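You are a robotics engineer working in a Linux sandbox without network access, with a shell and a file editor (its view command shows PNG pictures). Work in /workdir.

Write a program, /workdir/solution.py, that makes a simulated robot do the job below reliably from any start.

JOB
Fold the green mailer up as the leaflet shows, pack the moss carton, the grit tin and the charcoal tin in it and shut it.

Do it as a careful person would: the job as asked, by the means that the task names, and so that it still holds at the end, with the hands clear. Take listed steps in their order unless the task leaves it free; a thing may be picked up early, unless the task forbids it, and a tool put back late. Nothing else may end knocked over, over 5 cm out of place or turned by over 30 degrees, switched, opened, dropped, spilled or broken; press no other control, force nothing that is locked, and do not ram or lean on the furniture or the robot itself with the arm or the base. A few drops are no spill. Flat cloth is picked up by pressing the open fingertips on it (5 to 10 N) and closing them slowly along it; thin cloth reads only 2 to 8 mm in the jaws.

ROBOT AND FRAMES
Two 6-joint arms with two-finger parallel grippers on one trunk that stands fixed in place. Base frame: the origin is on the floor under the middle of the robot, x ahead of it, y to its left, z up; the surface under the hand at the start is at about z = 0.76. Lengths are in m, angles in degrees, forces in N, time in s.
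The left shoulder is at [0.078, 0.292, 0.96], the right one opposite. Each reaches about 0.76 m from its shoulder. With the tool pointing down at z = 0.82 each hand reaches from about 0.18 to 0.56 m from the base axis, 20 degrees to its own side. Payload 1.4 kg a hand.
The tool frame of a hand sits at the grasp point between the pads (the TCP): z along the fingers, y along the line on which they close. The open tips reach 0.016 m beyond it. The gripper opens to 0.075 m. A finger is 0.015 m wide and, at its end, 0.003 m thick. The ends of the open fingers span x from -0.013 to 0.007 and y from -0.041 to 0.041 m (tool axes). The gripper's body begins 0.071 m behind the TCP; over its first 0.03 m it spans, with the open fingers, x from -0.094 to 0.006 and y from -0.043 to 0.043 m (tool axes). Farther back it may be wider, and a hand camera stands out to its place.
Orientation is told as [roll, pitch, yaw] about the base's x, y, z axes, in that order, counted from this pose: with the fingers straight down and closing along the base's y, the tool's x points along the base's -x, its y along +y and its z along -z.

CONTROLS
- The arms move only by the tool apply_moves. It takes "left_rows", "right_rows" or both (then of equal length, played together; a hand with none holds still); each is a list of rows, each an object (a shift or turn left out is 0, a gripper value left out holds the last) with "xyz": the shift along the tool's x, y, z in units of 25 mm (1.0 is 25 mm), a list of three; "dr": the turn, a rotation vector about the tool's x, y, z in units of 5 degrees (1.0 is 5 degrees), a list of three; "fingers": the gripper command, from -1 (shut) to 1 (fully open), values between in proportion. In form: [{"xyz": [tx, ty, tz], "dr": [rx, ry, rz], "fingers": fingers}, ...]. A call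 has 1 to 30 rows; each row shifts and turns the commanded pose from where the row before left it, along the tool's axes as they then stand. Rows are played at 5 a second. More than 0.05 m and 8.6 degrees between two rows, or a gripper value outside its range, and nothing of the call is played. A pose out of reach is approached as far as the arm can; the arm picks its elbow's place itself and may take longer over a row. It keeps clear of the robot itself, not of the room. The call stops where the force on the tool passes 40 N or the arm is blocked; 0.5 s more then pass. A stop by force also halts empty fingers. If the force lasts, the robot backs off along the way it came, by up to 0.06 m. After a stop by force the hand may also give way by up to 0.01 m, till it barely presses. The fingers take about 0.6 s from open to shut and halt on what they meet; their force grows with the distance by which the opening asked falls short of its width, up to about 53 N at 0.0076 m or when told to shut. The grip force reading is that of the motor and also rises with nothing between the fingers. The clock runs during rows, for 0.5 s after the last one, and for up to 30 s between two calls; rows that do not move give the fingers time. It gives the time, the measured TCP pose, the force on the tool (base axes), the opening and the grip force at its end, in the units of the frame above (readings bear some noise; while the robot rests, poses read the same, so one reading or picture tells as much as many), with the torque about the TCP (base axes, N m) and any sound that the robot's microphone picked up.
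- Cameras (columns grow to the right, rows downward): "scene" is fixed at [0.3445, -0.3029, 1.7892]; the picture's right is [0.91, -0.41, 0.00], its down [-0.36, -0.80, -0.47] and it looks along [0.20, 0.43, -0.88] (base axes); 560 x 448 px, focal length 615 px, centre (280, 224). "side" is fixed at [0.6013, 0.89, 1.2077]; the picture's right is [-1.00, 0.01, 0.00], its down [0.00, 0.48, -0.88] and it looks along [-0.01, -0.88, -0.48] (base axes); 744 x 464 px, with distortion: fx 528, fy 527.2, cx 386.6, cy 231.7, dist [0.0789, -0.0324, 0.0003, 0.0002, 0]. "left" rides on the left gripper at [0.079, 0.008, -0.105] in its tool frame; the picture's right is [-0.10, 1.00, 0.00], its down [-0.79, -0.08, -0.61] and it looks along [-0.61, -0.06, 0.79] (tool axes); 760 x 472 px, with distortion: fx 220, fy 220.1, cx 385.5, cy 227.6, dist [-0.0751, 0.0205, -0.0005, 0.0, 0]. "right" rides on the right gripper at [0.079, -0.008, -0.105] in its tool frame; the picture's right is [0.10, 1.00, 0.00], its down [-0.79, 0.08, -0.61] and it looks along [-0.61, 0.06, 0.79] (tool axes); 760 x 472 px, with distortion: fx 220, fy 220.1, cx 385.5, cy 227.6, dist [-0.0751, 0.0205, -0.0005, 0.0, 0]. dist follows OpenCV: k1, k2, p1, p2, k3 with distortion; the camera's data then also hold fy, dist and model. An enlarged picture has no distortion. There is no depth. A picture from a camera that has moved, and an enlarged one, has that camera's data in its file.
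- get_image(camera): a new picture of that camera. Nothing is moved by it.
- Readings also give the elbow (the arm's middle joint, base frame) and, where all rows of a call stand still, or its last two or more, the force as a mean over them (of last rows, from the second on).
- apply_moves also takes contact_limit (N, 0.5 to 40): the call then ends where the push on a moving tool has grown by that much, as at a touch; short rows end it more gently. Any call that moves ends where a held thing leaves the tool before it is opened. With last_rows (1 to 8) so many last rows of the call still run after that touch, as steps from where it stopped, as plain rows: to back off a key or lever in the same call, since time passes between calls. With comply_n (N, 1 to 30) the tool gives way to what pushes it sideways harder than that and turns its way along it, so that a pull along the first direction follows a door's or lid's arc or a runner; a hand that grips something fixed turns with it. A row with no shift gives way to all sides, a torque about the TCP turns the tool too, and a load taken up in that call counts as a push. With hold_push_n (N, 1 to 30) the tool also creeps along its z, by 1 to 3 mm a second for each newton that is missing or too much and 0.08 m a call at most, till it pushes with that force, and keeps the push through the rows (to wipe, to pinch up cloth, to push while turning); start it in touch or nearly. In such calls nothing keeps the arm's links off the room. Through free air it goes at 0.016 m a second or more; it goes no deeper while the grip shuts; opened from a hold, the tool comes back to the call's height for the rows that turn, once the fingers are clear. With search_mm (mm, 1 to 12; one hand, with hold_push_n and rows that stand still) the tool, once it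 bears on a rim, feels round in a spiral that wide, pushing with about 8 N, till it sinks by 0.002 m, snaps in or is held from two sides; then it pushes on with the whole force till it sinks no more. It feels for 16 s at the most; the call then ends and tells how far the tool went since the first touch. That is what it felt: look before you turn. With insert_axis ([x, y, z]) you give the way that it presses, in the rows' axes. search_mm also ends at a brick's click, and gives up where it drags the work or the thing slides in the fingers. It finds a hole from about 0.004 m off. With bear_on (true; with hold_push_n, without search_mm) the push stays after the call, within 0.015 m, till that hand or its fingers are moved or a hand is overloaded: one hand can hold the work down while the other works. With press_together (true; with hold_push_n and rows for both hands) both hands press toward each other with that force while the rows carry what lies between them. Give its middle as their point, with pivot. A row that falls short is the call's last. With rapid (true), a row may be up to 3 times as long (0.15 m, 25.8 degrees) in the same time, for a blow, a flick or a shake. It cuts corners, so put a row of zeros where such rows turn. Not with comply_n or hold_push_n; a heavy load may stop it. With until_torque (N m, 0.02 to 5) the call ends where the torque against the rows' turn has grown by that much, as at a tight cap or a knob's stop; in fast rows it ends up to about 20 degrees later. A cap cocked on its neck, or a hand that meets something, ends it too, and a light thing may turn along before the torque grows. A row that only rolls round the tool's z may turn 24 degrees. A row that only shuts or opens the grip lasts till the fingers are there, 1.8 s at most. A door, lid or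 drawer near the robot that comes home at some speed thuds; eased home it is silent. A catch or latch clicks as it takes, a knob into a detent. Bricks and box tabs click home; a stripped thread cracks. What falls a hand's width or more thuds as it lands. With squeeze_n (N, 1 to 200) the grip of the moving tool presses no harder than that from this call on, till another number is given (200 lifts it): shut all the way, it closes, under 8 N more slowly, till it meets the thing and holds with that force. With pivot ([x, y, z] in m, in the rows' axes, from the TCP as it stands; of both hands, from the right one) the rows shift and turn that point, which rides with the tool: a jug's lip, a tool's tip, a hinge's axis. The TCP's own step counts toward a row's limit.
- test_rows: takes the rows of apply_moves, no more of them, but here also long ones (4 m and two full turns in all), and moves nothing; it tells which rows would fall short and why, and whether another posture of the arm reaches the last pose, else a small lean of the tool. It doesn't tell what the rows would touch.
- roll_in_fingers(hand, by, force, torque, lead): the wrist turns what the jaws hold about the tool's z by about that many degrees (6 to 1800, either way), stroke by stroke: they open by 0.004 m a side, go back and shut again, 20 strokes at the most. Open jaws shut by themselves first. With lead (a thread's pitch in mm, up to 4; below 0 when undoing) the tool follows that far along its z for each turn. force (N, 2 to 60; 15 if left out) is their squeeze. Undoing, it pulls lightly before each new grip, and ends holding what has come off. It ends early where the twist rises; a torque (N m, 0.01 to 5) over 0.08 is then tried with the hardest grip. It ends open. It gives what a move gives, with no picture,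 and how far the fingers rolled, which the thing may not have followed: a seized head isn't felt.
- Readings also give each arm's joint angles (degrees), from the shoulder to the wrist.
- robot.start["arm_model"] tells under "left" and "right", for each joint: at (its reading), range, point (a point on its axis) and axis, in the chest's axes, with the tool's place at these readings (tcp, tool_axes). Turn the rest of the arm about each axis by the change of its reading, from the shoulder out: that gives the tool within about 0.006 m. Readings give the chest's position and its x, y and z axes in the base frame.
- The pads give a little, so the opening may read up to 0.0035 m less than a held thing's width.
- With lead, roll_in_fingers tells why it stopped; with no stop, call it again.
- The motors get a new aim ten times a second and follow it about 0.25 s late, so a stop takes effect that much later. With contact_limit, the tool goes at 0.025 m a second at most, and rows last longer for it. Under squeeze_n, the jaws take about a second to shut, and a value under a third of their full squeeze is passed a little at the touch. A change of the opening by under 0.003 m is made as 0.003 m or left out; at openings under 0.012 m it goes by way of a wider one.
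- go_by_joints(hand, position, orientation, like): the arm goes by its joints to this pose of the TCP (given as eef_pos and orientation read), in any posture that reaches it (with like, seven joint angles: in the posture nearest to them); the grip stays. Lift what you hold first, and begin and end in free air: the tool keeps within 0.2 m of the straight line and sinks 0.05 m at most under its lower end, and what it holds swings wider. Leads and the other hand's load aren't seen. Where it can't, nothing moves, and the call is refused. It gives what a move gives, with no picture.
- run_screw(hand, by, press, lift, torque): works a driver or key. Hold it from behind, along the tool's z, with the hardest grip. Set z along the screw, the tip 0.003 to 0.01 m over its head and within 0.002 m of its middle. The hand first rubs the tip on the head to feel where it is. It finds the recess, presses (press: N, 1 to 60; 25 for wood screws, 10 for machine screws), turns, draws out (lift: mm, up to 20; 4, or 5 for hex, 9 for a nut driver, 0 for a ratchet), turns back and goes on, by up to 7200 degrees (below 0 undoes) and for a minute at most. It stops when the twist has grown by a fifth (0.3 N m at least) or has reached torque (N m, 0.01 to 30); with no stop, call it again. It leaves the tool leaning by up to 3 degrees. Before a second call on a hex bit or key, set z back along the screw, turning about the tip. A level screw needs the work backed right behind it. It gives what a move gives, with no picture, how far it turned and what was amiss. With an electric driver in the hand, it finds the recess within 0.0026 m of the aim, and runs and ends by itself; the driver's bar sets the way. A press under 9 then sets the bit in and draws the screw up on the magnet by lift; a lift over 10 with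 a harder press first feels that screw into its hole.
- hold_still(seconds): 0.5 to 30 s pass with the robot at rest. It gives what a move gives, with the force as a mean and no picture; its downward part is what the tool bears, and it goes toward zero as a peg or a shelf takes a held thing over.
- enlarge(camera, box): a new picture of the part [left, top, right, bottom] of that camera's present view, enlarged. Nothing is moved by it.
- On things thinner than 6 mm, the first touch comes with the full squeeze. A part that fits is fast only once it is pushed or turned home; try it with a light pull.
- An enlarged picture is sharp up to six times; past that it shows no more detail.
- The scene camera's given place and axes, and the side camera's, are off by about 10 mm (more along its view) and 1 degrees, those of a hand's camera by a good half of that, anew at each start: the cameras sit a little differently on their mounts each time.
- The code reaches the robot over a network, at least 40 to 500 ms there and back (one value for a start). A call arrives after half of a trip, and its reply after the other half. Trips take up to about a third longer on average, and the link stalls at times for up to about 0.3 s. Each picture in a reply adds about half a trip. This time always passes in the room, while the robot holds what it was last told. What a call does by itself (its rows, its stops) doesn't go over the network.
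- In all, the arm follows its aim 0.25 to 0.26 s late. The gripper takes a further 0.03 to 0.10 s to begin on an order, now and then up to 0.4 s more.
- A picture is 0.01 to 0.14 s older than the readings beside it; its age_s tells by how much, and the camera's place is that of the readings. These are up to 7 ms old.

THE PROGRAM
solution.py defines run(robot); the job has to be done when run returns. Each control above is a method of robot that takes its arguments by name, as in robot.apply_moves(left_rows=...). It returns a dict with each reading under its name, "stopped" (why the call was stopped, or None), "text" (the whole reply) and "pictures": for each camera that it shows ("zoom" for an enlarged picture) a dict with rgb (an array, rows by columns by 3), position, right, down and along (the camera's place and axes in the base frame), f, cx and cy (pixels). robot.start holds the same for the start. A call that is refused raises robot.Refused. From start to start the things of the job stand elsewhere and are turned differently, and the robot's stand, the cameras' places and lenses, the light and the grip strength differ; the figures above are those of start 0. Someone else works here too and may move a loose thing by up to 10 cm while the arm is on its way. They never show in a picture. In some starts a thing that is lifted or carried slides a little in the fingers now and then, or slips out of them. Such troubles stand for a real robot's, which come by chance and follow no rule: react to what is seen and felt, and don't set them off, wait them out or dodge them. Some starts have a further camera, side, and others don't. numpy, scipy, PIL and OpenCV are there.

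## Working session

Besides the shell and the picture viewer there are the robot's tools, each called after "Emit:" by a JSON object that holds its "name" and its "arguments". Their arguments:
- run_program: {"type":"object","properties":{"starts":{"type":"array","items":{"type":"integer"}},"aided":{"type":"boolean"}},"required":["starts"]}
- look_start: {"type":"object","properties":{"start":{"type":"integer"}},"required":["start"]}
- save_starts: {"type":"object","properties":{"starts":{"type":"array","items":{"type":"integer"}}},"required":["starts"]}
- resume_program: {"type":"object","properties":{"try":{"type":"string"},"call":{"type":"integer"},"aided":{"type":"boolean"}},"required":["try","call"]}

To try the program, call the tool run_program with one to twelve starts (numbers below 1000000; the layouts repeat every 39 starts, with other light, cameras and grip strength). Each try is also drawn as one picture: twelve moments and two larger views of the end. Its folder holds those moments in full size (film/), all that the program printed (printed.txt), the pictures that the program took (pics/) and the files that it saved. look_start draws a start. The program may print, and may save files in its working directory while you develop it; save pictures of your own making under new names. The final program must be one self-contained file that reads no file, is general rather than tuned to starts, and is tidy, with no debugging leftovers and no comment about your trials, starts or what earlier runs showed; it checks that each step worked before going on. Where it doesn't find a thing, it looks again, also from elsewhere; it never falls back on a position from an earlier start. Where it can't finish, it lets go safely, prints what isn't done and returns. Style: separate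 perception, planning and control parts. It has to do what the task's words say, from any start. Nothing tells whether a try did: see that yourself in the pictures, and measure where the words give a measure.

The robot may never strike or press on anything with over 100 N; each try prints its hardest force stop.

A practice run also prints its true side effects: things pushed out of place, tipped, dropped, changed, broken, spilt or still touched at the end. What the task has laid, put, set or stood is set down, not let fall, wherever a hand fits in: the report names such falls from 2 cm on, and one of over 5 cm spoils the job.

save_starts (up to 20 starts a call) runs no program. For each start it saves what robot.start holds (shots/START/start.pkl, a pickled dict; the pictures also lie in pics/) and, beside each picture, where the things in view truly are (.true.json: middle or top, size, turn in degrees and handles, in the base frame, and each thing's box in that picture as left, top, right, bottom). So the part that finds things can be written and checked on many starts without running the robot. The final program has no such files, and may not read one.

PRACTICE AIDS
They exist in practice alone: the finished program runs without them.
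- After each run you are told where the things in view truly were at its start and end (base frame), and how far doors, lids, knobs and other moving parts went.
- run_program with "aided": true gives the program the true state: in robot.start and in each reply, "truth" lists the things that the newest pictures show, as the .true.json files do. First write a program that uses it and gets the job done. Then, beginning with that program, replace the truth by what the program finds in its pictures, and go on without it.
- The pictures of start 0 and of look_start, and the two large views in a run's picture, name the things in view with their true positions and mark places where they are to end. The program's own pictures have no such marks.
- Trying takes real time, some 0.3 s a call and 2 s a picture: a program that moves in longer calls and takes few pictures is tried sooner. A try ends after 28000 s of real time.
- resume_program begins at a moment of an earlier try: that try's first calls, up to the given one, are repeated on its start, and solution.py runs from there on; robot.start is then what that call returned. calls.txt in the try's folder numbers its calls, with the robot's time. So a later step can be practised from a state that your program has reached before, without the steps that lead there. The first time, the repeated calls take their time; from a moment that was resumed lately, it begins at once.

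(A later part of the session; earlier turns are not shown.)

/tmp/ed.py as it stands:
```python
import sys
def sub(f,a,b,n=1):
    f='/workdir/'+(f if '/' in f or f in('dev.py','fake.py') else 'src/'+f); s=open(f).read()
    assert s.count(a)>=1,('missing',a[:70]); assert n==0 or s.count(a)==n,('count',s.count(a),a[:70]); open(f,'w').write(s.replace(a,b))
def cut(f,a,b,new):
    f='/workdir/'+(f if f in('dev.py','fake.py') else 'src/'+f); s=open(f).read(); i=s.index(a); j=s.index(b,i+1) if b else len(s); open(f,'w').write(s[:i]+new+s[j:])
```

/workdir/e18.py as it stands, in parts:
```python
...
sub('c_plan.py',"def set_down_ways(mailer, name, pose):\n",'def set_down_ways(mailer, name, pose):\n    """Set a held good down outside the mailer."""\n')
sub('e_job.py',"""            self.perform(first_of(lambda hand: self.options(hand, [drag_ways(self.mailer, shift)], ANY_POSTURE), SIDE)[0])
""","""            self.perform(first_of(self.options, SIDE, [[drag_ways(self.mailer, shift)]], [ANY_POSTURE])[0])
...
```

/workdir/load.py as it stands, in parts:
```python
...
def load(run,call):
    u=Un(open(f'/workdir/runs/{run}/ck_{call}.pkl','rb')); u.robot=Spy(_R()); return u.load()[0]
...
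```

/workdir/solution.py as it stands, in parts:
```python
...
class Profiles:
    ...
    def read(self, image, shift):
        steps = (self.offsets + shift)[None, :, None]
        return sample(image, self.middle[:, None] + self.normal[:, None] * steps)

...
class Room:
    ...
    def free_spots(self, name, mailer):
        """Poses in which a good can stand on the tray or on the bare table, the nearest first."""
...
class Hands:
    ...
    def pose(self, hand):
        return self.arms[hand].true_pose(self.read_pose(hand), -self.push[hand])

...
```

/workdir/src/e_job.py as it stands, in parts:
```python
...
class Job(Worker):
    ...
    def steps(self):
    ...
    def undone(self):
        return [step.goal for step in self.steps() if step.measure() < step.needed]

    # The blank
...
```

```bash
cd /workdir; export OMP_NUM_THREADS=1; (timeout 250 python3 fake.py 0,11,3 -e 2>&1 | tail -12 > /tmp/f1.txt) & 
cat > /tmp/finaltest.py <<'P'
import pickle,runpy,sys,numpy as np,glob,time
from scipy.spatial.transform import Rotation as Rot
new=runpy.run_path('/workdir/solution.py')['run'].__globals__
open('/tmp/old_sol.py','w').write(''.join(open(f).read() for f in sorted(glob.glob('/workdir/src_067/*.py'))))
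old=runpy.run_path('/tmp/old_sol.py')['run'].__globals__
st=pickle.load(open('/workdir/shots/3/start.pkl','rb'))
out=[]
for G in (old,new):
    V=[G['View'](st['pictures'][c]) for c in ('scene','left','right')]
    room=G['Room'](*G['find_table'](V[0])); b,sh=G['find_blank'](V[:1])
    s=G['sight_mailer'](V[:1],b,{'front':3,'back':3},{'front':(0,110)})
    g={n:G['locate_good'](V,n,p,room,s.mailer) for n,p in G['find_goods'](V,room,s.mailer).items()}
    t=G['find_tray']({n:p for n,(p,q) in g.items()})
    out.append(np.r_[s.mailer.pose.ravel(),s.score,s.agreement,np.ravel([p for p,q in g.values()]),[q for p,q in g.values()],t.ravel(),G['blank_shift'](V[0],V[0],b)])
    room.goods={n:p for n,(p,q) in g.items()}
    if G is new: print('spots w/o tray',len(list(room.free_spots('grit tin',s.mailer))))
print('perception same:',np.allclose(*out))
G=new
class R:
    Refused=ValueError
    def __init__(s): s.start=st; s.r={k:v for k,v in st.items() if k!='pictures'}; s.r['stopped']=None; s.r['text']=''; s.n=0
    def apply_moves(s,**k):
        H=JOB[0].hands; s.r=dict(s.r); s.n+=1
        for h in('left','right'):
            T=H.aim[h]; s.r[h+'_eef_pos']=T[:3,3]; s.r[h+'_orientation']=Rot.from_matrix(T[:3,:3]@G['Arm'].DOWN).as_euler('xyz',degrees=True); s.r[h+'_opening']=max(H.opening[h],.0025)
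        return s.r
    def hold_still(s,seconds): return s.r
    def go_by_joints(s,hand,position,orientation,like): s.r=dict(s.r,**{hand+"_eef_pos":position,hand+"_orientation":orientation}); return s.r
    def get_image(s,camera): return dict(s.r,pictures={camera:st['pictures'][camera]})
    def enlarge(s,camera,box): return dict(s.r,pictures={'zoom':st['pictures'][camera]})
J=G['Job']; JOB=[]; i0=J.__init__
def init(s,r): JOB.append(s); i0(s,r)
J.__init__=init; J.TRIES=2
r=R(); G['run'](r); print('calls',r.n)
P
timeout 250 python3 /tmp/finaltest.py 2>&1 | tail -12 | cut -c1-400; wait; cat /tmp/f1.txt | cut -c1-250
```

```text
spots w/o tray 280
perception same: True
While trying to find the mailer and the goods: the mailer is not seen as it should be.
While trying to find the mailer and the goods: the mailer is not seen as it should be.
Giving up: could not find the mailer and the goods. Not done: find the mailer and the goods; raise the front wall; set the mailer where both hands reach it; lift the lid; raise the back wall; stand the front wall upright; turn the left back ear in; turn the left front ear in; turn the right back ear in; turn the right front ear in; raise the right side wall; lock the right inner wall; raise the le
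calls 18
0 [431. 105.] 691s lriw-5 lliw-5 pct-7/18s
11 [410.  70.] 680s rfw/6s lriw-5 lliw-5 pgt-5 pct-4
3 [410.  55.] 683s lriw-5 lliw-5 pct-4
```

```bash
cd /workdir; python3 - <<'P'
from ed import *
sub('e_job.py',"        return [step.goal for step in self.steps() if step.measure() < step.needed]\n","        return list(dict.fromkeys(step.goal for step in self.steps() if step.measure() < step.needed))\n")
P
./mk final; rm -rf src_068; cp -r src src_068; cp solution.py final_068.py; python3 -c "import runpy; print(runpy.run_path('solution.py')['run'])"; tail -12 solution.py
```

```text
<function run at 0x7fd9bd6ea3e0>
            self.mailer = pressed.mailer.moved(self.mailer.pose).folded({'lid': np.clip(93 - 800 * gap, 70, 90)})


def run(robot):
    """Do the job, and leave the hands clear of the mailer however it ends."""
    job = Job(robot)
    try:
        job.work()
    except Trouble as trouble:
        print(f'Giving up: {trouble}. Not done: {"; ".join(job.undone())}.')
    with contextlib.suppress(Trouble):
        job.release()
```

Emit:
{"name": "run_program", "arguments": {"starts": [25,26,27,28,29,30,31,32,33,34,35,36], "aided": false}}

```text
start 25: the program ran to its end; ended at 983 s after 485 calls; force stops 1, the hardest at 40 N; side effects: none; picture: runs/068_start25/film.png
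truly, at the start (base frame, m): green mailer middle [0.412, 0.23, 0.721], turned -92.0 degrees; moss carton middle [0.393, -0.152, 0.736], turned -145.0 degrees; green mailer inside top [0.416, 0.23, 0.723], turned -92.0 degrees; grit tin middle [0.444, -0.216, 0.735], turned -137.0 degrees; charcoal tin middle [0.343, -0.088, 0.736], turned -138.0 degrees; goods tray middle [0.393, -0.152, 0.725], turned -142.0 degrees; green mailer front wall middle [0.324, 0.233, 0.721], turned to 0.0 degrees (shut 90.0, open 0.0); green mailer right front ear middle [0.321, 0.118, 0.721], turned to -0.0 degrees (shut 90.0, open 0.0); green mailer right inner wall middle [0.406, 0.033, 0.721], turned to 0.0 degrees (shut 90.0, open 0.0); green mailer right outer wall middle [0.408, 0.104, 0.721], turned to -0.0 degrees (shut 90.0, open 0.0); green mailer left front ear middle [0.328, 0.348, 0.721], turned to -0.0 degrees (shut 90.0, open 0.0); green mailer right wall top middle [0.407, 0.068, 0.721], turned to 0.0 degrees (shut 90.0, open 0.0); green mailer left outer wall middle [0.416, 0.356, 0.721], turned to -0.0 degrees (shut 90.0, open 0.0); green mailer back wall middle [0.501, 0.227, 0.721], turned to -0.0 degrees (shut 90.0, open 0.0); green mailer right back ear middle [0.496, 0.112, 0.721], turned to 0.0 degrees (shut 90.0, open 0.0); green mailer left wall top middle [0.418, 0.392, 0.721], turned to 0.0 degrees (shut 90.0, open 0.0)
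truly, at the end (base frame, m): green mailer middle [0.416, 0.127, 0.721], turned -91.0 degrees; moss carton middle [0.417, 0.08, 0.733], turned -177.0 degrees; green mailer inside top [0.42, 0.127, 0.723], turned -91.0 degrees; grit tin middle [0.425, 0.13, 0.732], turned -177.0 degrees; charcoal tin middle [0.424, 0.18, 0.733], turned -167.0 degrees; green mailer left wall top middle [0.418, 0.217, 0.787], turned to 89.1 degrees (shut 90.0, open 0.0); green mailer left front ear middle [0.386, 0.218, 0.753], turned to 89.5 degrees (shut 90.0, open 0.0); green mailer left outer wall middle [0.418, 0.221, 0.754], turned to 89.6 degrees (shut 90.0, open 0.0); green mailer left lid wing middle [0.419, 0.209, 0.76], turned to 90.5 degrees (shut 90.0, open 0.0); green mailer left inner wall middle [0.418, 0.213, 0.755], turned to 90.2 degrees (shut 90.0, open 0.0); green mailer left back ear middle [0.449, 0.216, 0.752], turned to 89.5 degrees (shut 90.0, open 0.0); goods tray middle [0.393, -0.152, 0.725], turned -142.0 degrees; green mailer lid middle [0.416, 0.127, 0.784], turned to 91.3 degrees (shut 90.0, open 0.0); green mailer front wall middle [0.359, 0.128, 0.754], turned to 89.2 degrees (shut 90.0, open 0.0); green mailer tuck flap middle [0.362, 0.128, 0.753], turned to 88.4 degrees (shut 90.0, open 0.0); plant guide card middle [0.224, -0.681, 0.829], turned -158.0 degrees
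truly, parts that move: green mailer front wall turns from 90 (shut) to 0 (open) degrees: 0 at the start, 0 to 144.7 on the way, 89.2 at the end; green mailer right front ear turns from 90 (shut) to 0 (open) degrees: -0 at the start, -18.5 to 157.8 on the way, 89.5 at the end; green mailer right inner wall turns from 90 (shut) to 0 (open) degrees: 0 at the start, 0 to 107.8 on the way, 89.5 at the end; green mailer right outer wall turns from 90 (shut) to 0 (open) degrees: -0 at the start, -0.1 to 90.5 on the way, 89.6 at the end; green mailer left front ear turns from 90 (shut) to 0 (open) degrees: -0 at the start, -18.5 to 159.8 on the way, 89.5 at the end; green mailer right wall top turns from 90 (shut) to 0 (open) degrees: 0 at the start, 0 to 98.1 on the way, 89.8 at the end; green mailer left outer wall turns from 90 (shut) to 0 (open) degrees: -0 at the start, -0 to 89.9 on the way, 89.6 at the end; green mailer back wall turns from 90 (shut) to 0 (open) degrees: -0 at the start, -0.3 to 91.2 on the way, 91.2 at the end
While trying to lift the lid: stopped in row 5 (left hand): the force on the tool passed its limit at 40 N (the readings are from after the stop); the commanded pose is now the measured one.

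start 26: the program ran to its end; ended at 1178 s after 650 calls; force stops 0; side effects: none; picture: runs/068_start26/film.png
truly, at the start (base frame, m): green mailer middle [0.371, 0.274, 0.721], turned -73.0 degrees; moss carton middle [0.405, -0.092, 0.736], turned 96.0 degrees; green mailer inside top [0.375, 0.275, 0.723], turned -73.0 degrees; grit tin middle [0.324, -0.105, 0.735], turned 104.0 degrees; charcoal tin middle [0.486, -0.079, 0.736], turned 103.0 degrees; plant guide card middle [0.174, -0.631, 0.829], turned -158.0 degrees; green mailer front wall middle [0.286, 0.248, 0.721], turned to 0.0 degrees (shut 90.0, open 0.0); green mailer right front ear middle [0.321, 0.138, 0.721], turned to -0.0 degrees (shut 90.0, open 0.0); clip jar clip middle [0.279, -0.72, 0.882], turned to 150.0 degrees (shut 0.0, open 150.0); green mailer right outer wall middle [0.408, 0.153, 0.721], turned to -0.0 degrees (shut 90.0, open 0.0); green mailer left front ear middle [0.254, 0.358, 0.721], turned to -0.0 degrees (shut 90.0, open 0.0); green mailer left outer wall middle [0.335, 0.394, 0.721], turned to -0.0 degrees (shut 90.0, open 0.0); green mailer back wall middle [0.457, 0.3, 0.721], turned to -0.0 degrees (shut 90.0, open 0.0); planting stick middle [0.233, -0.729, 0.879], turned -158.0 degrees; long tweezers middle [0.222, -0.729, 0.884], turned -159.0 degrees; green mailer right wall top middle [0.418, 0.119, 0.721], turned to 0.0 degrees (shut 90.0, open 0.0)
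truly, at the end (base frame, m): green mailer middle [0.484, 0.144, 0.721], turned -69.0 degrees; moss carton middle [0.506, 0.09, 0.733], turned 21.0 degrees; green mailer inside top [0.487, 0.145, 0.723], turned -69.0 degrees; grit tin middle [0.479, 0.135, 0.732], turned 17.0 degrees; charcoal tin middle [0.471, 0.198, 0.733], turned 86.0 degrees; green mailer left lid wing middle [0.45, 0.219, 0.798], turned to 88.3 degrees (shut 90.0, open 0.0); green mailer left wall top middle [0.451, 0.228, 0.787], turned to 89.7 degrees (shut 90.0, open 0.0); green mailer tuck flap middle [0.424, 0.121, 0.84], turned to 49.9 degrees (shut 90.0, open 0.0); green mailer left front ear middle [0.422, 0.217, 0.752], turned to 89.5 degrees (shut 90.0, open 0.0); green mailer left outer wall middle [0.45, 0.231, 0.754], turned to 89.6 degrees (shut 90.0, open 0.0); green mailer left inner wall middle [0.453, 0.224, 0.755], turned to 89.6 degrees (shut 90.0, open 0.0); green mailer left back ear middle [0.48, 0.239, 0.752], turned to 89.5 degrees (shut 90.0, open 0.0); green mailer lid middle [0.493, 0.147, 0.817], turned to 54.6 degrees (shut 90.0, open 0.0); plant guide card middle [0.174, -0.631, 0.829], turned -158.0 degrees; green mailer front wall middle [0.431, 0.123, 0.754], turned to 90.9 degrees (shut 90.0, open 0.0); clip jar clip middle [0.279, -0.72, 0.882], turned to 150.0 degrees (shut 0.0, open 150.0)
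truly, parts that move: green mailer front wall turns from 90 (shut) to 0 (open) degrees: 0 at the start, 0 to 147.4 on the way, 90.9 at the end; green mailer right front ear turns from 90 (shut) to 0 (open) degrees: -0 at the start, -26.1 to 155.6 on the way, 89.5 at the end; clip jar clip turns from 0 (shut) to 150 (open) degrees: 150 at the start, 150 to 150 on the way, 150 at the end; green mailer right outer wall turns from 90 (shut) to 0 (open) degrees: -0 at the start, -0.1 to 90.4 on the way, 89.6 at the end; green mailer left front ear turns from 90 (shut) to 0 (open) degrees: -0 at the start, -26.1 to 160.4 on the way, 89.5 at the end; green mailer left outer wall turns from 90 (shut) to 0 (open) degrees: -0 at the start, -0.1 to 89.9 on the way, 89.6 at the end; green mailer back wall turns from 90 (shut) to 0 (open) degrees: -0 at the start, -0.2 to 91.2 on the way, 91.2 at the end; green mailer right wall top turns from 90 (shut) to 0 (open) degrees: 0 at the start, 0 to 96.5 on the way, 89.1 at the end
While trying to lock the right inner wall: no hand gets at the place.
While trying to pack the grit tin: no hand gets at the place.
While trying to shut the lid: the fingers are held back.
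Giving up: could not shut the lid. Not done: shut the lid.

start 27: the program ran to its end; ended at 879 s after 469 calls; force stops 0; side effects: none; picture: runs/068_start27/film.png
truly, at the start (base frame, m): green mailer middle [0.397, 0.094, 0.721], turned -122.0 degrees; moss carton middle [0.47, -0.246, 0.736], turned 68.0 degrees; green mailer inside top [0.4, 0.092, 0.723], turned -122.0 degrees; grit tin middle [0.392, -0.219, 0.735], turned 76.0 degrees; charcoal tin middle [0.547, -0.272, 0.736], turned 75.0 degrees; green mailer front wall middle [0.322, 0.141, 0.721], turned to 0.0 degrees (shut 90.0, open 0.0); green mailer right front ear middle [0.262, 0.043, 0.721], turned to -0.0 degrees (shut 90.0, open 0.0); goods tray middle [0.47, -0.246, 0.725], turned 71.0 degrees; green mailer right outer wall middle [0.33, -0.012, 0.721], turned to -0.0 degrees (shut 90.0, open 0.0); green mailer right wall top middle [0.311, -0.043, 0.721], turned to 0.0 degrees (shut 90.0, open 0.0); green mailer left front ear middle [0.384, 0.238, 0.721], turned to -0.0 degrees (shut 90.0, open 0.0); green mailer right inner wall middle [0.292, -0.073, 0.721], turned to 0.0 degrees (shut 90.0, open 0.0); green mailer back wall middle [0.473, 0.047, 0.721], turned to -0.0 degrees (shut 90.0, open 0.0); green mailer right back ear middle [0.41, -0.05, 0.721], turned to 0.0 degrees (shut 90.0, open 0.0); green mailer left outer wall middle [0.464, 0.201, 0.721], turned to -0.0 degrees (shut 90.0, open 0.0); green mailer right lid wing middle [0.49, -0.089, 0.721], turned to 0.0 degrees (shut 90.0, open 0.0)
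truly, at the end (base frame, m): green mailer middle [0.414, 0.014, 0.721], turned -95.0 degrees; moss carton middle [0.415, -0.037, 0.733], turned 0.0 degrees; green mailer inside top [0.418, 0.013, 0.723], turned -95.0 degrees; grit tin middle [0.415, 0.012, 0.732], turned -7.0 degrees; charcoal tin middle [0.427, 0.067, 0.733], turned 110.0 degrees; goods tray middle [0.47, -0.246, 0.725], turned 71.0 degrees; green mailer right wall top middle [0.407, -0.076, 0.787], turned to 88.8 degrees (shut 90.0, open 0.0); green mailer left wall top middle [0.422, 0.103, 0.787], turned to 89.9 degrees (shut 90.0, open 0.0); green mailer left front ear middle [0.39, 0.106, 0.753], turned to 89.5 degrees (shut 90.0, open 0.0); green mailer right front ear middle [0.375, -0.074, 0.753], turned to 89.5 degrees (shut 90.0, open 0.0); green mailer right outer wall middle [0.407, -0.08, 0.754], turned to 89.6 degrees (shut 90.0, open 0.0); green mailer left outer wall middle [0.422, 0.107, 0.754], turned to 89.6 degrees (shut 90.0, open 0.0); green mailer right lid wing middle [0.409, -0.069, 0.76], turned to 89.1 degrees (shut 90.0, open 0.0); green mailer right inner wall middle [0.407, -0.073, 0.755], turned to 90.6 degrees (shut 90.0, open 0.0); green mailer left lid wing middle [0.422, 0.096, 0.76], turned to 89.1 degrees (shut 90.0, open 0.0); green mailer left inner wall middle [0.422, 0.1, 0.755], turned to 89.5 degrees (shut 90.0, open 0.0)
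truly, parts that move: green mailer front wall turns from 90 (shut) to 0 (open) degrees: 0 at the start, 0 to 143.6 on the way, 89.2 at the end; green mailer right front ear turns from 90 (shut) to 0 (open) degrees: -0 at the start, -14.9 to 156.7 on the way, 89.5 at the end; green mailer right outer wall turns from 90 (shut) to 0 (open) degrees: -0 at the start, -0.1 to 90.4 on the way, 89.6 at the end; green mailer right wall top turns from 90 (shut) to 0 (open) degrees: 0 at the start, -0.1 to 98.4 on the way, 88.8 at the end; green mailer left front ear turns from 90 (shut) to 0 (open) degrees: -0 at the start, -14.9 to 157.4 on the way, 89.5 at the end; green mailer right inner wall turns from 90 (shut) to 0 (open) degrees: 0 at the start, 0 to 108.1 on the way, 90.6 at the end; green mailer back wall turns from 90 (shut) to 0 (open) degrees: -0 at the start, -0.2 to 91.2 on the way, 91.2 at the end; green mailer right back ear turns from 90 (shut) to 0 (open) degrees: 0 at the start, 0 to 159.1 on the way, 89.5 at the end

start 28: the program ran to its end; ended at 1024 s after 606 calls; force stops 1, the hardest at 40 N; side effects: none; picture: runs/068_start28/film.png
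truly, at the start (base frame, m): green mailer middle [0.33, 0.153, 0.721], turned -114.0 degrees; moss carton middle [0.305, -0.243, 0.736], turned 88.0 degrees; green mailer inside top [0.334, 0.151, 0.723], turned -114.0 degrees; grit tin middle [0.223, -0.245, 0.735], turned 96.0 degrees; charcoal tin middle [0.387, -0.242, 0.736], turned 95.0 degrees; green mailer right outer wall middle [0.28, 0.038, 0.721], turned to -0.0 degrees (shut 90.0, open 0.0); green mailer right back ear middle [0.364, 0.012, 0.721], turned to 0.0 degrees (shut 90.0, open 0.0); green mailer right wall top middle [0.265, 0.005, 0.721], turned to 0.0 degrees (shut 90.0, open 0.0); green mailer back wall middle [0.412, 0.117, 0.721], turned to -0.0 degrees (shut 90.0, open 0.0); green mailer right inner wall middle [0.251, -0.028, 0.721], turned to 0.0 degrees (shut 90.0, open 0.0); green mailer right front ear middle [0.204, 0.083, 0.721], turned to -0.0 degrees (shut 90.0, open 0.0); goods tray middle [0.305, -0.243, 0.725], turned 91.0 degrees; green mailer right lid wing middle [0.449, -0.015, 0.721], turned to 0.0 degrees (shut 90.0, open 0.0); green mailer front wall middle [0.249, 0.189, 0.721], turned to 0.0 degrees (shut 90.0, open 0.0); green mailer lid middle [0.492, 0.082, 0.721], turned to -0.0 degrees (shut 90.0, open 0.0); green mailer left back ear middle [0.457, 0.223, 0.721], turned to 0.0 degrees (shut 90.0, open 0.0)
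truly, at the end (base frame, m): green mailer middle [0.398, 0.006, 0.721], turned -78.0 degrees; moss carton middle [0.41, -0.03, 0.733], turned 12.0 degrees; green mailer inside top [0.402, 0.007, 0.723], turned -78.0 degrees; grit tin middle [0.223, -0.245, 0.735], turned 96.0 degrees; charcoal tin middle [0.387, -0.242, 0.736], turned 95.0 degrees; goods tray middle [0.305, -0.243, 0.725], turned 91.0 degrees; green mailer left lid wing middle [0.431, 0.122, 0.842], turned to 0.1 degrees (shut 90.0, open 0.0); green mailer right lid wing middle [0.476, -0.086, 0.842], turned to 0.8 degrees (shut 90.0, open 0.0); green mailer right wall top middle [0.417, -0.082, 0.787], turned to 86.8 degrees (shut 90.0, open 0.0); green mailer left wall top middle [0.379, 0.094, 0.786], turned to 90.6 degrees (shut 90.0, open 0.0); green mailer right front ear middle [0.387, -0.089, 0.753], turned to 89.5 degrees (shut 90.0, open 0.0); green mailer right outer wall middle [0.418, -0.086, 0.754], turned to 89.6 degrees (shut 90.0, open 0.0); green mailer right inner wall middle [0.416, -0.079, 0.755], turned to 92.6 degrees (shut 90.0, open 0.0); green mailer left outer wall middle [0.378, 0.097, 0.754], turned to 89.6 degrees (shut 90.0, open 0.0); green mailer left front ear middle [0.348, 0.087, 0.753], turned to 89.5 degrees (shut 90.0, open 0.0); green mailer left inner wall middle [0.38, 0.09, 0.754], turned to 88.7 degrees (shut 90.0, open 0.0)
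truly, parts that move: green mailer right outer wall turns from 90 (shut) to 0 (open) degrees: -0 at the start, -0.1 to 90.5 on the way, 89.6 at the end; green mailer right back ear turns from 90 (shut) to 0 (open) degrees: 0 at the start, 0 to 154.2 on the way, 89.5 at the end; green mailer right wall top turns from 90 (shut) to 0 (open) degrees: 0 at the start, 0 to 93.5 on the way, 86.8 at the end; green mailer back wall turns from 90 (shut) to 0 (open) degrees: -0 at the start, -0.2 to 89.4 on the way, 89.4 at the end; green mailer right inner wall turns from 90 (shut) to 0 (open) degrees: 0 at the start, 0 to 105.8 on the way, 92.6 at the end; green mailer right front ear turns from 90 (shut) to 0 (open) degrees: -0 at the start, -9.4 to 159.5 on the way, 89.5 at the end; green mailer right lid wing turns from 90 (shut) to 0 (open) degrees: 0 at the start, 0 to 1.4 on the way, 0.8 at the end; green mailer front wall turns from 90 (shut) to 0 (open) degrees: 0 at the start, 0 to 141 on the way, 90 at the end
While trying to raise the front wall: stopped in row 8 (left hand): the force on the tool passed its limit at 40 N (the readings are from after the stop); the commanded pose is now the measured one.
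While trying to lock the left inner wall: no hand gets at the place.
While trying to lock the left inner wall: no hand gets at the place.
While trying to lock the left inner wall: no hand gets at the place.
While trying to lock the left inner wall: no hand gets at the place.
While trying to pack the grit tin: no hand gets at the place.
While trying to pack the grit tin: no hand gets at the place.
While trying to pack the grit tin: no hand gets at the place.
While trying to pack the grit tin: no hand gets at the place.
Giving up: could not set the mailer where both hands reach it. Not done: set the mailer where both hands reach it; find the goods; pack the grit tin; pack the charcoal tin; bend the tuck flap; bend the right wing; bend the left wing; shut the lid.

start 29: the program ran to its end; ended at 977 s after 544 calls; force stops 0; side effects: none; picture: runs/068_start29/film.png
truly, at the start (base frame, m): green mailer middle [0.43, 0.136, 0.721], turned -81.0 degrees; moss carton middle [0.51, -0.198, 0.736], turned -72.0 degrees; green mailer inside top [0.434, 0.136, 0.723], turned -81.0 degrees; grit tin middle [0.586, -0.168, 0.735], turned -64.0 degrees; charcoal tin middle [0.433, -0.228, 0.736], turned -65.0 degrees; green mailer front wall middle [0.343, 0.122, 0.721], turned to 0.0 degrees (shut 90.0, open 0.0); goods tray middle [0.51, -0.198, 0.725], turned -69.0 degrees; green mailer left front ear middle [0.326, 0.236, 0.721], turned to -0.0 degrees (shut 90.0, open 0.0); green mailer right front ear middle [0.362, 0.008, 0.721], turned to -0.0 degrees (shut 90.0, open 0.0); green mailer right inner wall middle [0.461, -0.059, 0.721], turned to 0.0 degrees (shut 90.0, open 0.0); green mailer right wall top middle [0.456, -0.024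, 0.721], turned to 0.0 degrees (shut 90.0, open 0.0); green mailer left outer wall middle [0.411, 0.26, 0.721], turned to -0.0 degrees (shut 90.0, open 0.0); green mailer right outer wall middle [0.45, 0.011, 0.721], turned to -0.0 degrees (shut 90.0, open 0.0); green mailer left wall top middle [0.405, 0.296, 0.721], turned to 0.0 degrees (shut 90.0, open 0.0); green mailer back wall middle [0.518, 0.15, 0.721], turned to -0.0 degrees (shut 90.0, open 0.0); green mailer left inner wall middle [0.4, 0.33, 0.721], turned to 0.0 degrees (shut 90.0, open 0.0)
truly, at the end (base frame, m): green mailer middle [0.42, 0.021, 0.721], turned -91.0 degrees; moss carton middle [0.426, -0.036, 0.733], turned 176.0 degrees; green mailer inside top [0.424, 0.021, 0.723], turned -91.0 degrees; grit tin middle [0.428, 0.01, 0.732], turned -8.0 degrees; charcoal tin middle [0.428, 0.073, 0.733], turned -27.0 degrees; green mailer left wall top middle [0.422, 0.111, 0.787], turned to 89.3 degrees (shut 90.0, open 0.0); green mailer right wall top middle [0.419, -0.069, 0.787], turned to 89.0 degrees (shut 90.0, open 0.0); green mailer left lid wing middle [0.42, 0.103, 0.775], turned to 88.8 degrees (shut 90.0, open 0.0); green mailer left front ear middle [0.39, 0.111, 0.753], turned to 89.5 degrees (shut 90.0, open 0.0); green mailer left outer wall middle [0.422, 0.114, 0.754], turned to 89.6 degrees (shut 90.0, open 0.0); goods tray middle [0.51, -0.198, 0.725], turned -69.0 degrees; green mailer left inner wall middle [0.422, 0.107, 0.755], turned to 90.0 degrees (shut 90.0, open 0.0); green mailer right front ear middle [0.387, -0.069, 0.753], turned to 89.5 degrees (shut 90.0, open 0.0); green mailer right lid wing middle [0.418, -0.057, 0.775], turned to 100.8 degrees (shut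 90.0, open 0.0); green mailer right outer wall middle [0.419, -0.073, 0.754], turned to 89.6 degrees (shut 90.0, open 0.0); green mailer right inner wall middle [0.419, -0.065, 0.755], turned to 90.4 degrees (shut 90.0, open 0.0)
truly, parts that move: green mailer front wall turns from 90 (shut) to 0 (open) degrees: 0 at the start, 0 to 143.8 on the way, 89.2 at the end; green mailer left front ear turns from 90 (shut) to 0 (open) degrees: -0 at the start, -16 to 159.2 on the way, 89.5 at the end; green mailer right front ear turns from 90 (shut) to 0 (open) degrees: -0 at the start, -16 to 157.8 on the way, 89.5 at the end; green mailer right inner wall turns from 90 (shut) to 0 (open) degrees: 0 at the start, 0 to 106.9 on the way, 90.4 at the end; green mailer right wall top turns from 90 (shut) to 0 (open) degrees: 0 at the start, 0 to 97.9 on the way, 89 at the end; green mailer left outer wall turns from 90 (shut) to 0 (open) degrees: -0 at the start, -0 to 90.1 on the way, 89.6 at the end; green mailer right outer wall turns from 90 (shut) to 0 (open) degrees: -0 at the start, -0.1 to 90.4 on the way, 89.6 at the end; green mailer left wall top turns from 90 (shut) to 0 (open) degrees: 0 at the start, 0 to 98.2 on the way, 89.3 at the end
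While trying to pack the charcoal tin: a pose was out of reach.
Giving up: could not shut the lid. Not done: shut the lid.

start 30: the program ran to its end; ended at 1030 s after 518 calls; force stops 1, the hardest at 40 N; side effects: none; picture: runs/068_start30/film.png
truly, at the start (base frame, m): green mailer middle [0.314, 0.183, 0.721], turned -83.0 degrees; moss carton middle [0.367, -0.229, 0.736], turned 104.0 degrees; green mailer inside top [0.318, 0.183, 0.723], turned -83.0 degrees; grit tin middle [0.289, -0.253, 0.735], turned 112.0 degrees; charcoal tin middle [0.445, -0.204, 0.736], turned 111.0 degrees; goods tray middle [0.367, -0.229, 0.725], turned 107.0 degrees; green mailer right outer wall middle [0.328, 0.058, 0.721], turned to -0.0 degrees (shut 90.0, open 0.0); green mailer front wall middle [0.226, 0.173, 0.721], turned to -0.0 degrees (shut 90.0, open 0.0); green mailer right front ear middle [0.24, 0.058, 0.721], turned to -0.0 degrees (shut 90.0, open 0.0); green mailer back wall middle [0.402, 0.193, 0.721], turned to -0.0 degrees (shut 90.0, open 0.0); green mailer right inner wall middle [0.337, -0.013, 0.721], turned to 0.0 degrees (shut 90.0, open 0.0); green mailer right wall top middle [0.333, 0.022, 0.721], turned to 0.0 degrees (shut 90.0, open 0.0); green mailer right back ear middle [0.414, 0.079, 0.721], turned to 0.0 degrees (shut 90.0, open 0.0); green mailer left outer wall middle [0.299, 0.308, 0.721], turned to -0.0 degrees (shut 90.0, open 0.0); green mailer left front ear middle [0.213, 0.287, 0.721], turned to -0.0 degrees (shut 90.0, open 0.0); green mailer left back ear middle [0.387, 0.307, 0.721], turned to 0.0 degrees (shut 90.0, open 0.0)
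truly, at the end (base frame, m): green mailer middle [0.427, 0.016, 0.721], turned -95.0 degrees; moss carton middle [0.424, -0.04, 0.733], turned 175.0 degrees; green mailer inside top [0.431, 0.016, 0.723], turned -95.0 degrees; grit tin middle [0.432, 0.008, 0.732], turned 169.0 degrees; charcoal tin middle [0.438, 0.067, 0.733], turned 143.0 degrees; goods tray middle [0.367, -0.229, 0.725], turned 107.0 degrees; green mailer left wall top middle [0.434, 0.106, 0.787], turned to 90.2 degrees (shut 90.0, open 0.0); green mailer right wall top middle [0.419, -0.074, 0.787], turned to 88.2 degrees (shut 90.0, open 0.0); green mailer left front ear middle [0.402, 0.108, 0.753], turned to 89.5 degrees (shut 90.0, open 0.0); green mailer left outer wall middle [0.434, 0.109, 0.754], turned to 89.6 degrees (shut 90.0, open 0.0); green mailer right front ear middle [0.387, -0.071, 0.753], turned to 89.5 degrees (shut 90.0, open 0.0); green mailer right outer wall middle [0.419, -0.077, 0.754], turned to 89.6 degrees (shut 90.0, open 0.0); green mailer left lid wing middle [0.435, 0.098, 0.76], turned to 89.1 degrees (shut 90.0, open 0.0); green mailer left inner wall middle [0.434, 0.102, 0.755], turned to 89.2 degrees (shut 90.0, open 0.0); green mailer right lid wing middle [0.421, -0.066, 0.76], turned to 89.7 degrees (shut 90.0, open 0.0); green mailer right inner wall middle [0.419, -0.07, 0.755], turned to 91.2 degrees (shut 90.0, open 0.0)
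truly, parts that move: green mailer right outer wall turns from 90 (shut) to 0 (open) degrees: -0 at the start, -0.1 to 90.6 on the way, 89.6 at the end; green mailer front wall turns from 90 (shut) to 0 (open) degrees: -0 at the start, -0 to 140.6 on the way, 89.2 at the end; green mailer right front ear turns from 90 (shut) to 0 (open) degrees: -0 at the start, -8.5 to 157.7 on the way, 89.5 at the end; green mailer back wall turns from 90 (shut) to 0 (open) degrees: -0 at the start, -0.2 to 91.2 on the way, 91.1 at the end; green mailer right inner wall turns from 90 (shut) to 0 (open) degrees: 0 at the start, 0 to 107.5 on the way, 91.2 at the end; green mailer right wall top turns from 90 (shut) to 0 (open) degrees: 0 at the start, -0.1 to 93.4 on the way, 88.2 at the end; green mailer right back ear turns from 90 (shut) to 0 (open) degrees: 0 at the start, -0.9 to 156.3 on the way, 89.5 at the end; green mailer left outer wall turns from 90 (shut) to 0 (open) degrees: -0 at the start, -0 to 90.3 on the way, 89.6 at the end
While trying to raise the front wall: stopped in row 15 (right hand): the force on the tool passed its limit at 40 N (the readings are from after the stop); the commanded pose is now the measured one.
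While trying to set the mailer where both hands reach it: a pose was out of reach.
While trying to pack the charcoal tin: a pose was out of reach.

start 31: the program ran to its end; ended at 886 s after 523 calls; force stops 0; side effects: none; picture: runs/068_start31/film.png
truly, at the start (base frame, m): green mailer middle [0.372, 0.269, 0.721], turned -71.0 degrees; moss carton middle [0.327, -0.14, 0.736], turned 137.0 degrees; green mailer inside top [0.376, 0.27, 0.723], turned -71.0 degrees; grit tin middle [0.275, -0.203, 0.735], turned 145.0 degrees; charcoal tin middle [0.38, -0.077, 0.736], turned 144.0 degrees; green mailer front wall middle [0.288, 0.24, 0.721], turned to 0.0 degrees (shut 90.0, open 0.0); goods tray middle [0.327, -0.14, 0.725], turned 140.0 degrees; green mailer left front ear middle [0.252, 0.349, 0.721], turned to -0.0 degrees (shut 90.0, open 0.0); green mailer left outer wall middle [0.331, 0.388, 0.721], turned to -0.0 degrees (shut 90.0, open 0.0); green mailer back wall middle [0.456, 0.298, 0.721], turned to -0.0 degrees (shut 90.0, open 0.0); green mailer right front ear middle [0.327, 0.131, 0.721], turned to -0.0 degrees (shut 90.0, open 0.0); green mailer right outer wall middle [0.413, 0.15, 0.721], turned to -0.0 degrees (shut 90.0, open 0.0); green mailer left wall top middle [0.319, 0.422, 0.721], turned to 0.0 degrees (shut 90.0, open 0.0); green mailer left back ear middle [0.417, 0.406, 0.721], turned to 0.0 degrees (shut 90.0, open 0.0); green mailer right wall top middle [0.425, 0.116, 0.721], turned to 0.0 degrees (shut 90.0, open 0.0); green mailer right back ear middle [0.492, 0.189, 0.721], turned to 0.0 degrees (shut 90.0, open 0.0)
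truly, at the end (base frame, m): green mailer middle [0.383, 0.15, 0.721], turned -96.0 degrees; moss carton middle [0.389, 0.098, 0.733], turned 178.0 degrees; green mailer inside top [0.387, 0.149, 0.723], turned -96.0 degrees; grit tin middle [0.395, 0.145, 0.732], turned 175.0 degrees; charcoal tin middle [0.405, 0.203, 0.733], turned 178.0 degrees; green mailer left wall top middle [0.393, 0.239, 0.787], turned to 89.3 degrees (shut 90.0, open 0.0); green mailer left front ear middle [0.361, 0.243, 0.753], turned to 89.5 degrees (shut 90.0, open 0.0); green mailer left lid wing middle [0.393, 0.231, 0.76], turned to 89.1 degrees (shut 90.0, open 0.0); green mailer left outer wall middle [0.393, 0.243, 0.754], turned to 89.6 degrees (shut 90.0, open 0.0); green mailer left inner wall middle [0.392, 0.236, 0.755], turned to 90.0 degrees (shut 90.0, open 0.0); green mailer left back ear middle [0.423, 0.236, 0.752], turned to 89.5 degrees (shut 90.0, open 0.0); green mailer lid middle [0.384, 0.15, 0.784], turned to 91.3 degrees (shut 90.0, open 0.0); green mailer front wall middle [0.327, 0.156, 0.754], turned to 89.3 degrees (shut 90.0, open 0.0); green mailer tuck flap middle [0.33, 0.155, 0.753], turned to 88.3 degrees (shut 90.0, open 0.0); plant guide card middle [0.174, -0.631, 0.829], turned -158.0 degrees; goods tray middle [0.327, -0.14, 0.725], turned 140.0 degrees
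truly, parts that move: green mailer front wall turns from 90 (shut) to 0 (open) degrees: 0 at the start, 0 to 144.2 on the way, 89.3 at the end; green mailer left front ear turns from 90 (shut) to 0 (open) degrees: -0 at the start, -17.3 to 158.3 on the way, 89.5 at the end; green mailer left outer wall turns from 90 (shut) to 0 (open) degrees: -0 at the start, -0 to 90.2 on the way, 89.6 at the end; green mailer back wall turns from 90 (shut) to 0 (open) degrees: -0 at the start, -0.7 to 91.2 on the way, 91.1 at the end; green mailer right front ear turns from 90 (shut) to 0 (open) degrees: -0 at the start, -17.3 to 154.8 on the way, 89.5 at the end; green mailer right outer wall turns from 90 (shut) to 0 (open) degrees: -0 at the start, -0.1 to 90.4 on the way, 89.6 at the end; green mailer left wall top turns from 90 (shut) to 0 (open) degrees: 0 at the start, 0 to 98.6 on the way, 89.3 at the end; green mailer left back ear turns from 90 (shut) to 0 (open) degrees: 0 at the start, -0.4 to 150.2 on the way, 89.5 at the end
While trying to shut the lid: stopped in row 21 (right hand): the arm was blocked; the commanded pose is now the measured one.

start 32: the program ran to its end; ended at 831 s after 468 calls; force stops 0; side effects: none; picture: runs/068_start32/film.png
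truly, at the start (base frame, m): green mailer middle [0.413, 0.09, 0.721], turned -74.0 degrees; moss carton middle [0.397, -0.217, 0.736], turned -92.0 degrees; green mailer inside top [0.417, 0.091, 0.723], turned -74.0 degrees; grit tin middle [0.479, -0.216, 0.735], turned -84.0 degrees; charcoal tin middle [0.315, -0.219, 0.736], turned -85.0 degrees; green mailer front wall middle [0.328, 0.065, 0.721], turned to 0.0 degrees (shut 90.0, open 0.0); goods tray middle [0.397, -0.217, 0.725], turned -89.0 degrees; green mailer right front ear middle [0.362, -0.045, 0.721], turned to -0.0 degrees (shut 90.0, open 0.0); green mailer left front ear middle [0.296, 0.175, 0.721], turned to -0.0 degrees (shut 90.0, open 0.0); green mailer right inner wall middle [0.469, -0.099, 0.721], turned to 0.0 degrees (shut 90.0, open 0.0); green mailer right wall top middle [0.459, -0.065, 0.721], turned to 0.0 degrees (shut 90.0, open 0.0); green mailer right outer wall middle [0.449, -0.031, 0.721], turned to -0.0 degrees (shut 90.0, open 0.0); green mailer left outer wall middle [0.377, 0.211, 0.721], turned to -0.0 degrees (shut 90.0, open 0.0); green mailer left wall top middle [0.367, 0.245, 0.721], turned to 0.0 degrees (shut 90.0, open 0.0); green mailer back wall middle [0.499, 0.115, 0.721], turned to -0.0 degrees (shut 90.0, open 0.0); green mailer left inner wall middle [0.357, 0.279, 0.721], turned to 0.0 degrees (shut 90.0, open 0.0)
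truly, at the end (base frame, m): green mailer middle [0.405, 0.006, 0.721], turned -91.0 degrees; moss carton middle [0.408, -0.047, 0.733], turned -179.0 degrees; green mailer inside top [0.409, 0.006, 0.723], turned -91.0 degrees; grit tin middle [0.406, 0.0, 0.732], turned 178.0 degrees; charcoal tin middle [0.414, 0.058, 0.733], turned -115.0 degrees; goods tray middle [0.397, -0.217, 0.725], turned -89.0 degrees; green mailer right wall top middle [0.403, -0.084, 0.787], turned to 89.3 degrees (shut 90.0, open 0.0); green mailer left wall top middle [0.407, 0.097, 0.787], turned to 89.7 degrees (shut 90.0, open 0.0); green mailer right front ear middle [0.372, -0.083, 0.753], turned to 89.5 degrees (shut 90.0, open 0.0); green mailer right outer wall middle [0.403, -0.087, 0.754], turned to 89.6 degrees (shut 90.0, open 0.0); green mailer left front ear middle [0.376, 0.097, 0.753], turned to 89.5 degrees (shut 90.0, open 0.0); green mailer right lid wing middle [0.405, -0.075, 0.76], turned to 90.9 degrees (shut 90.0, open 0.0); green mailer right inner wall middle [0.403, -0.08, 0.755], turned to 90.1 degrees (shut 90.0, open 0.0); green mailer left outer wall middle [0.408, 0.1, 0.754], turned to 89.6 degrees (shut 90.0, open 0.0); green mailer right back ear middle [0.434, -0.084, 0.752], turned to 89.5 degrees (shut 90.0, open 0.0); green mailer left lid wing middle [0.408, 0.088, 0.76], turned to 90.4 degrees (shut 90.0, open 0.0)
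truly, parts that move: green mailer front wall turns from 90 (shut) to 0 (open) degrees: 0 at the start, 0 to 142.1 on the way, 89.3 at the end; green mailer right front ear turns from 90 (shut) to 0 (open) degrees: -0 at the start, -11.8 to 161.4 on the way, 89.5 at the end; green mailer left front ear turns from 90 (shut) to 0 (open) degrees: -0 at the start, -11.8 to 158.9 on the way, 89.5 at the end; green mailer right inner wall turns from 90 (shut) to 0 (open) degrees: 0 at the start, 0 to 107.4 on the way, 90.1 at the end; green mailer right wall top turns from 90 (shut) to 0 (open) degrees: 0 at the start, 0 to 96 on the way, 89.3 at the end; green mailer right outer wall turns from 90 (shut) to 0 (open) degrees: -0 at the start, -0.1 to 90.5 on the way, 89.6 at the end; green mailer left outer wall turns from 90 (shut) to 0 (open) degrees: -0 at the start, -0 to 90 on the way, 89.6 at the end; green mailer left wall top turns from 90 (shut) to 0 (open) degrees: 0 at the start, 0 to 98.3 on the way, 89.7 at the end

start 33: the program ran to its end; ended at 847 s after 516 calls; force stops 0; side effects: none; picture: runs/068_start33/film.png
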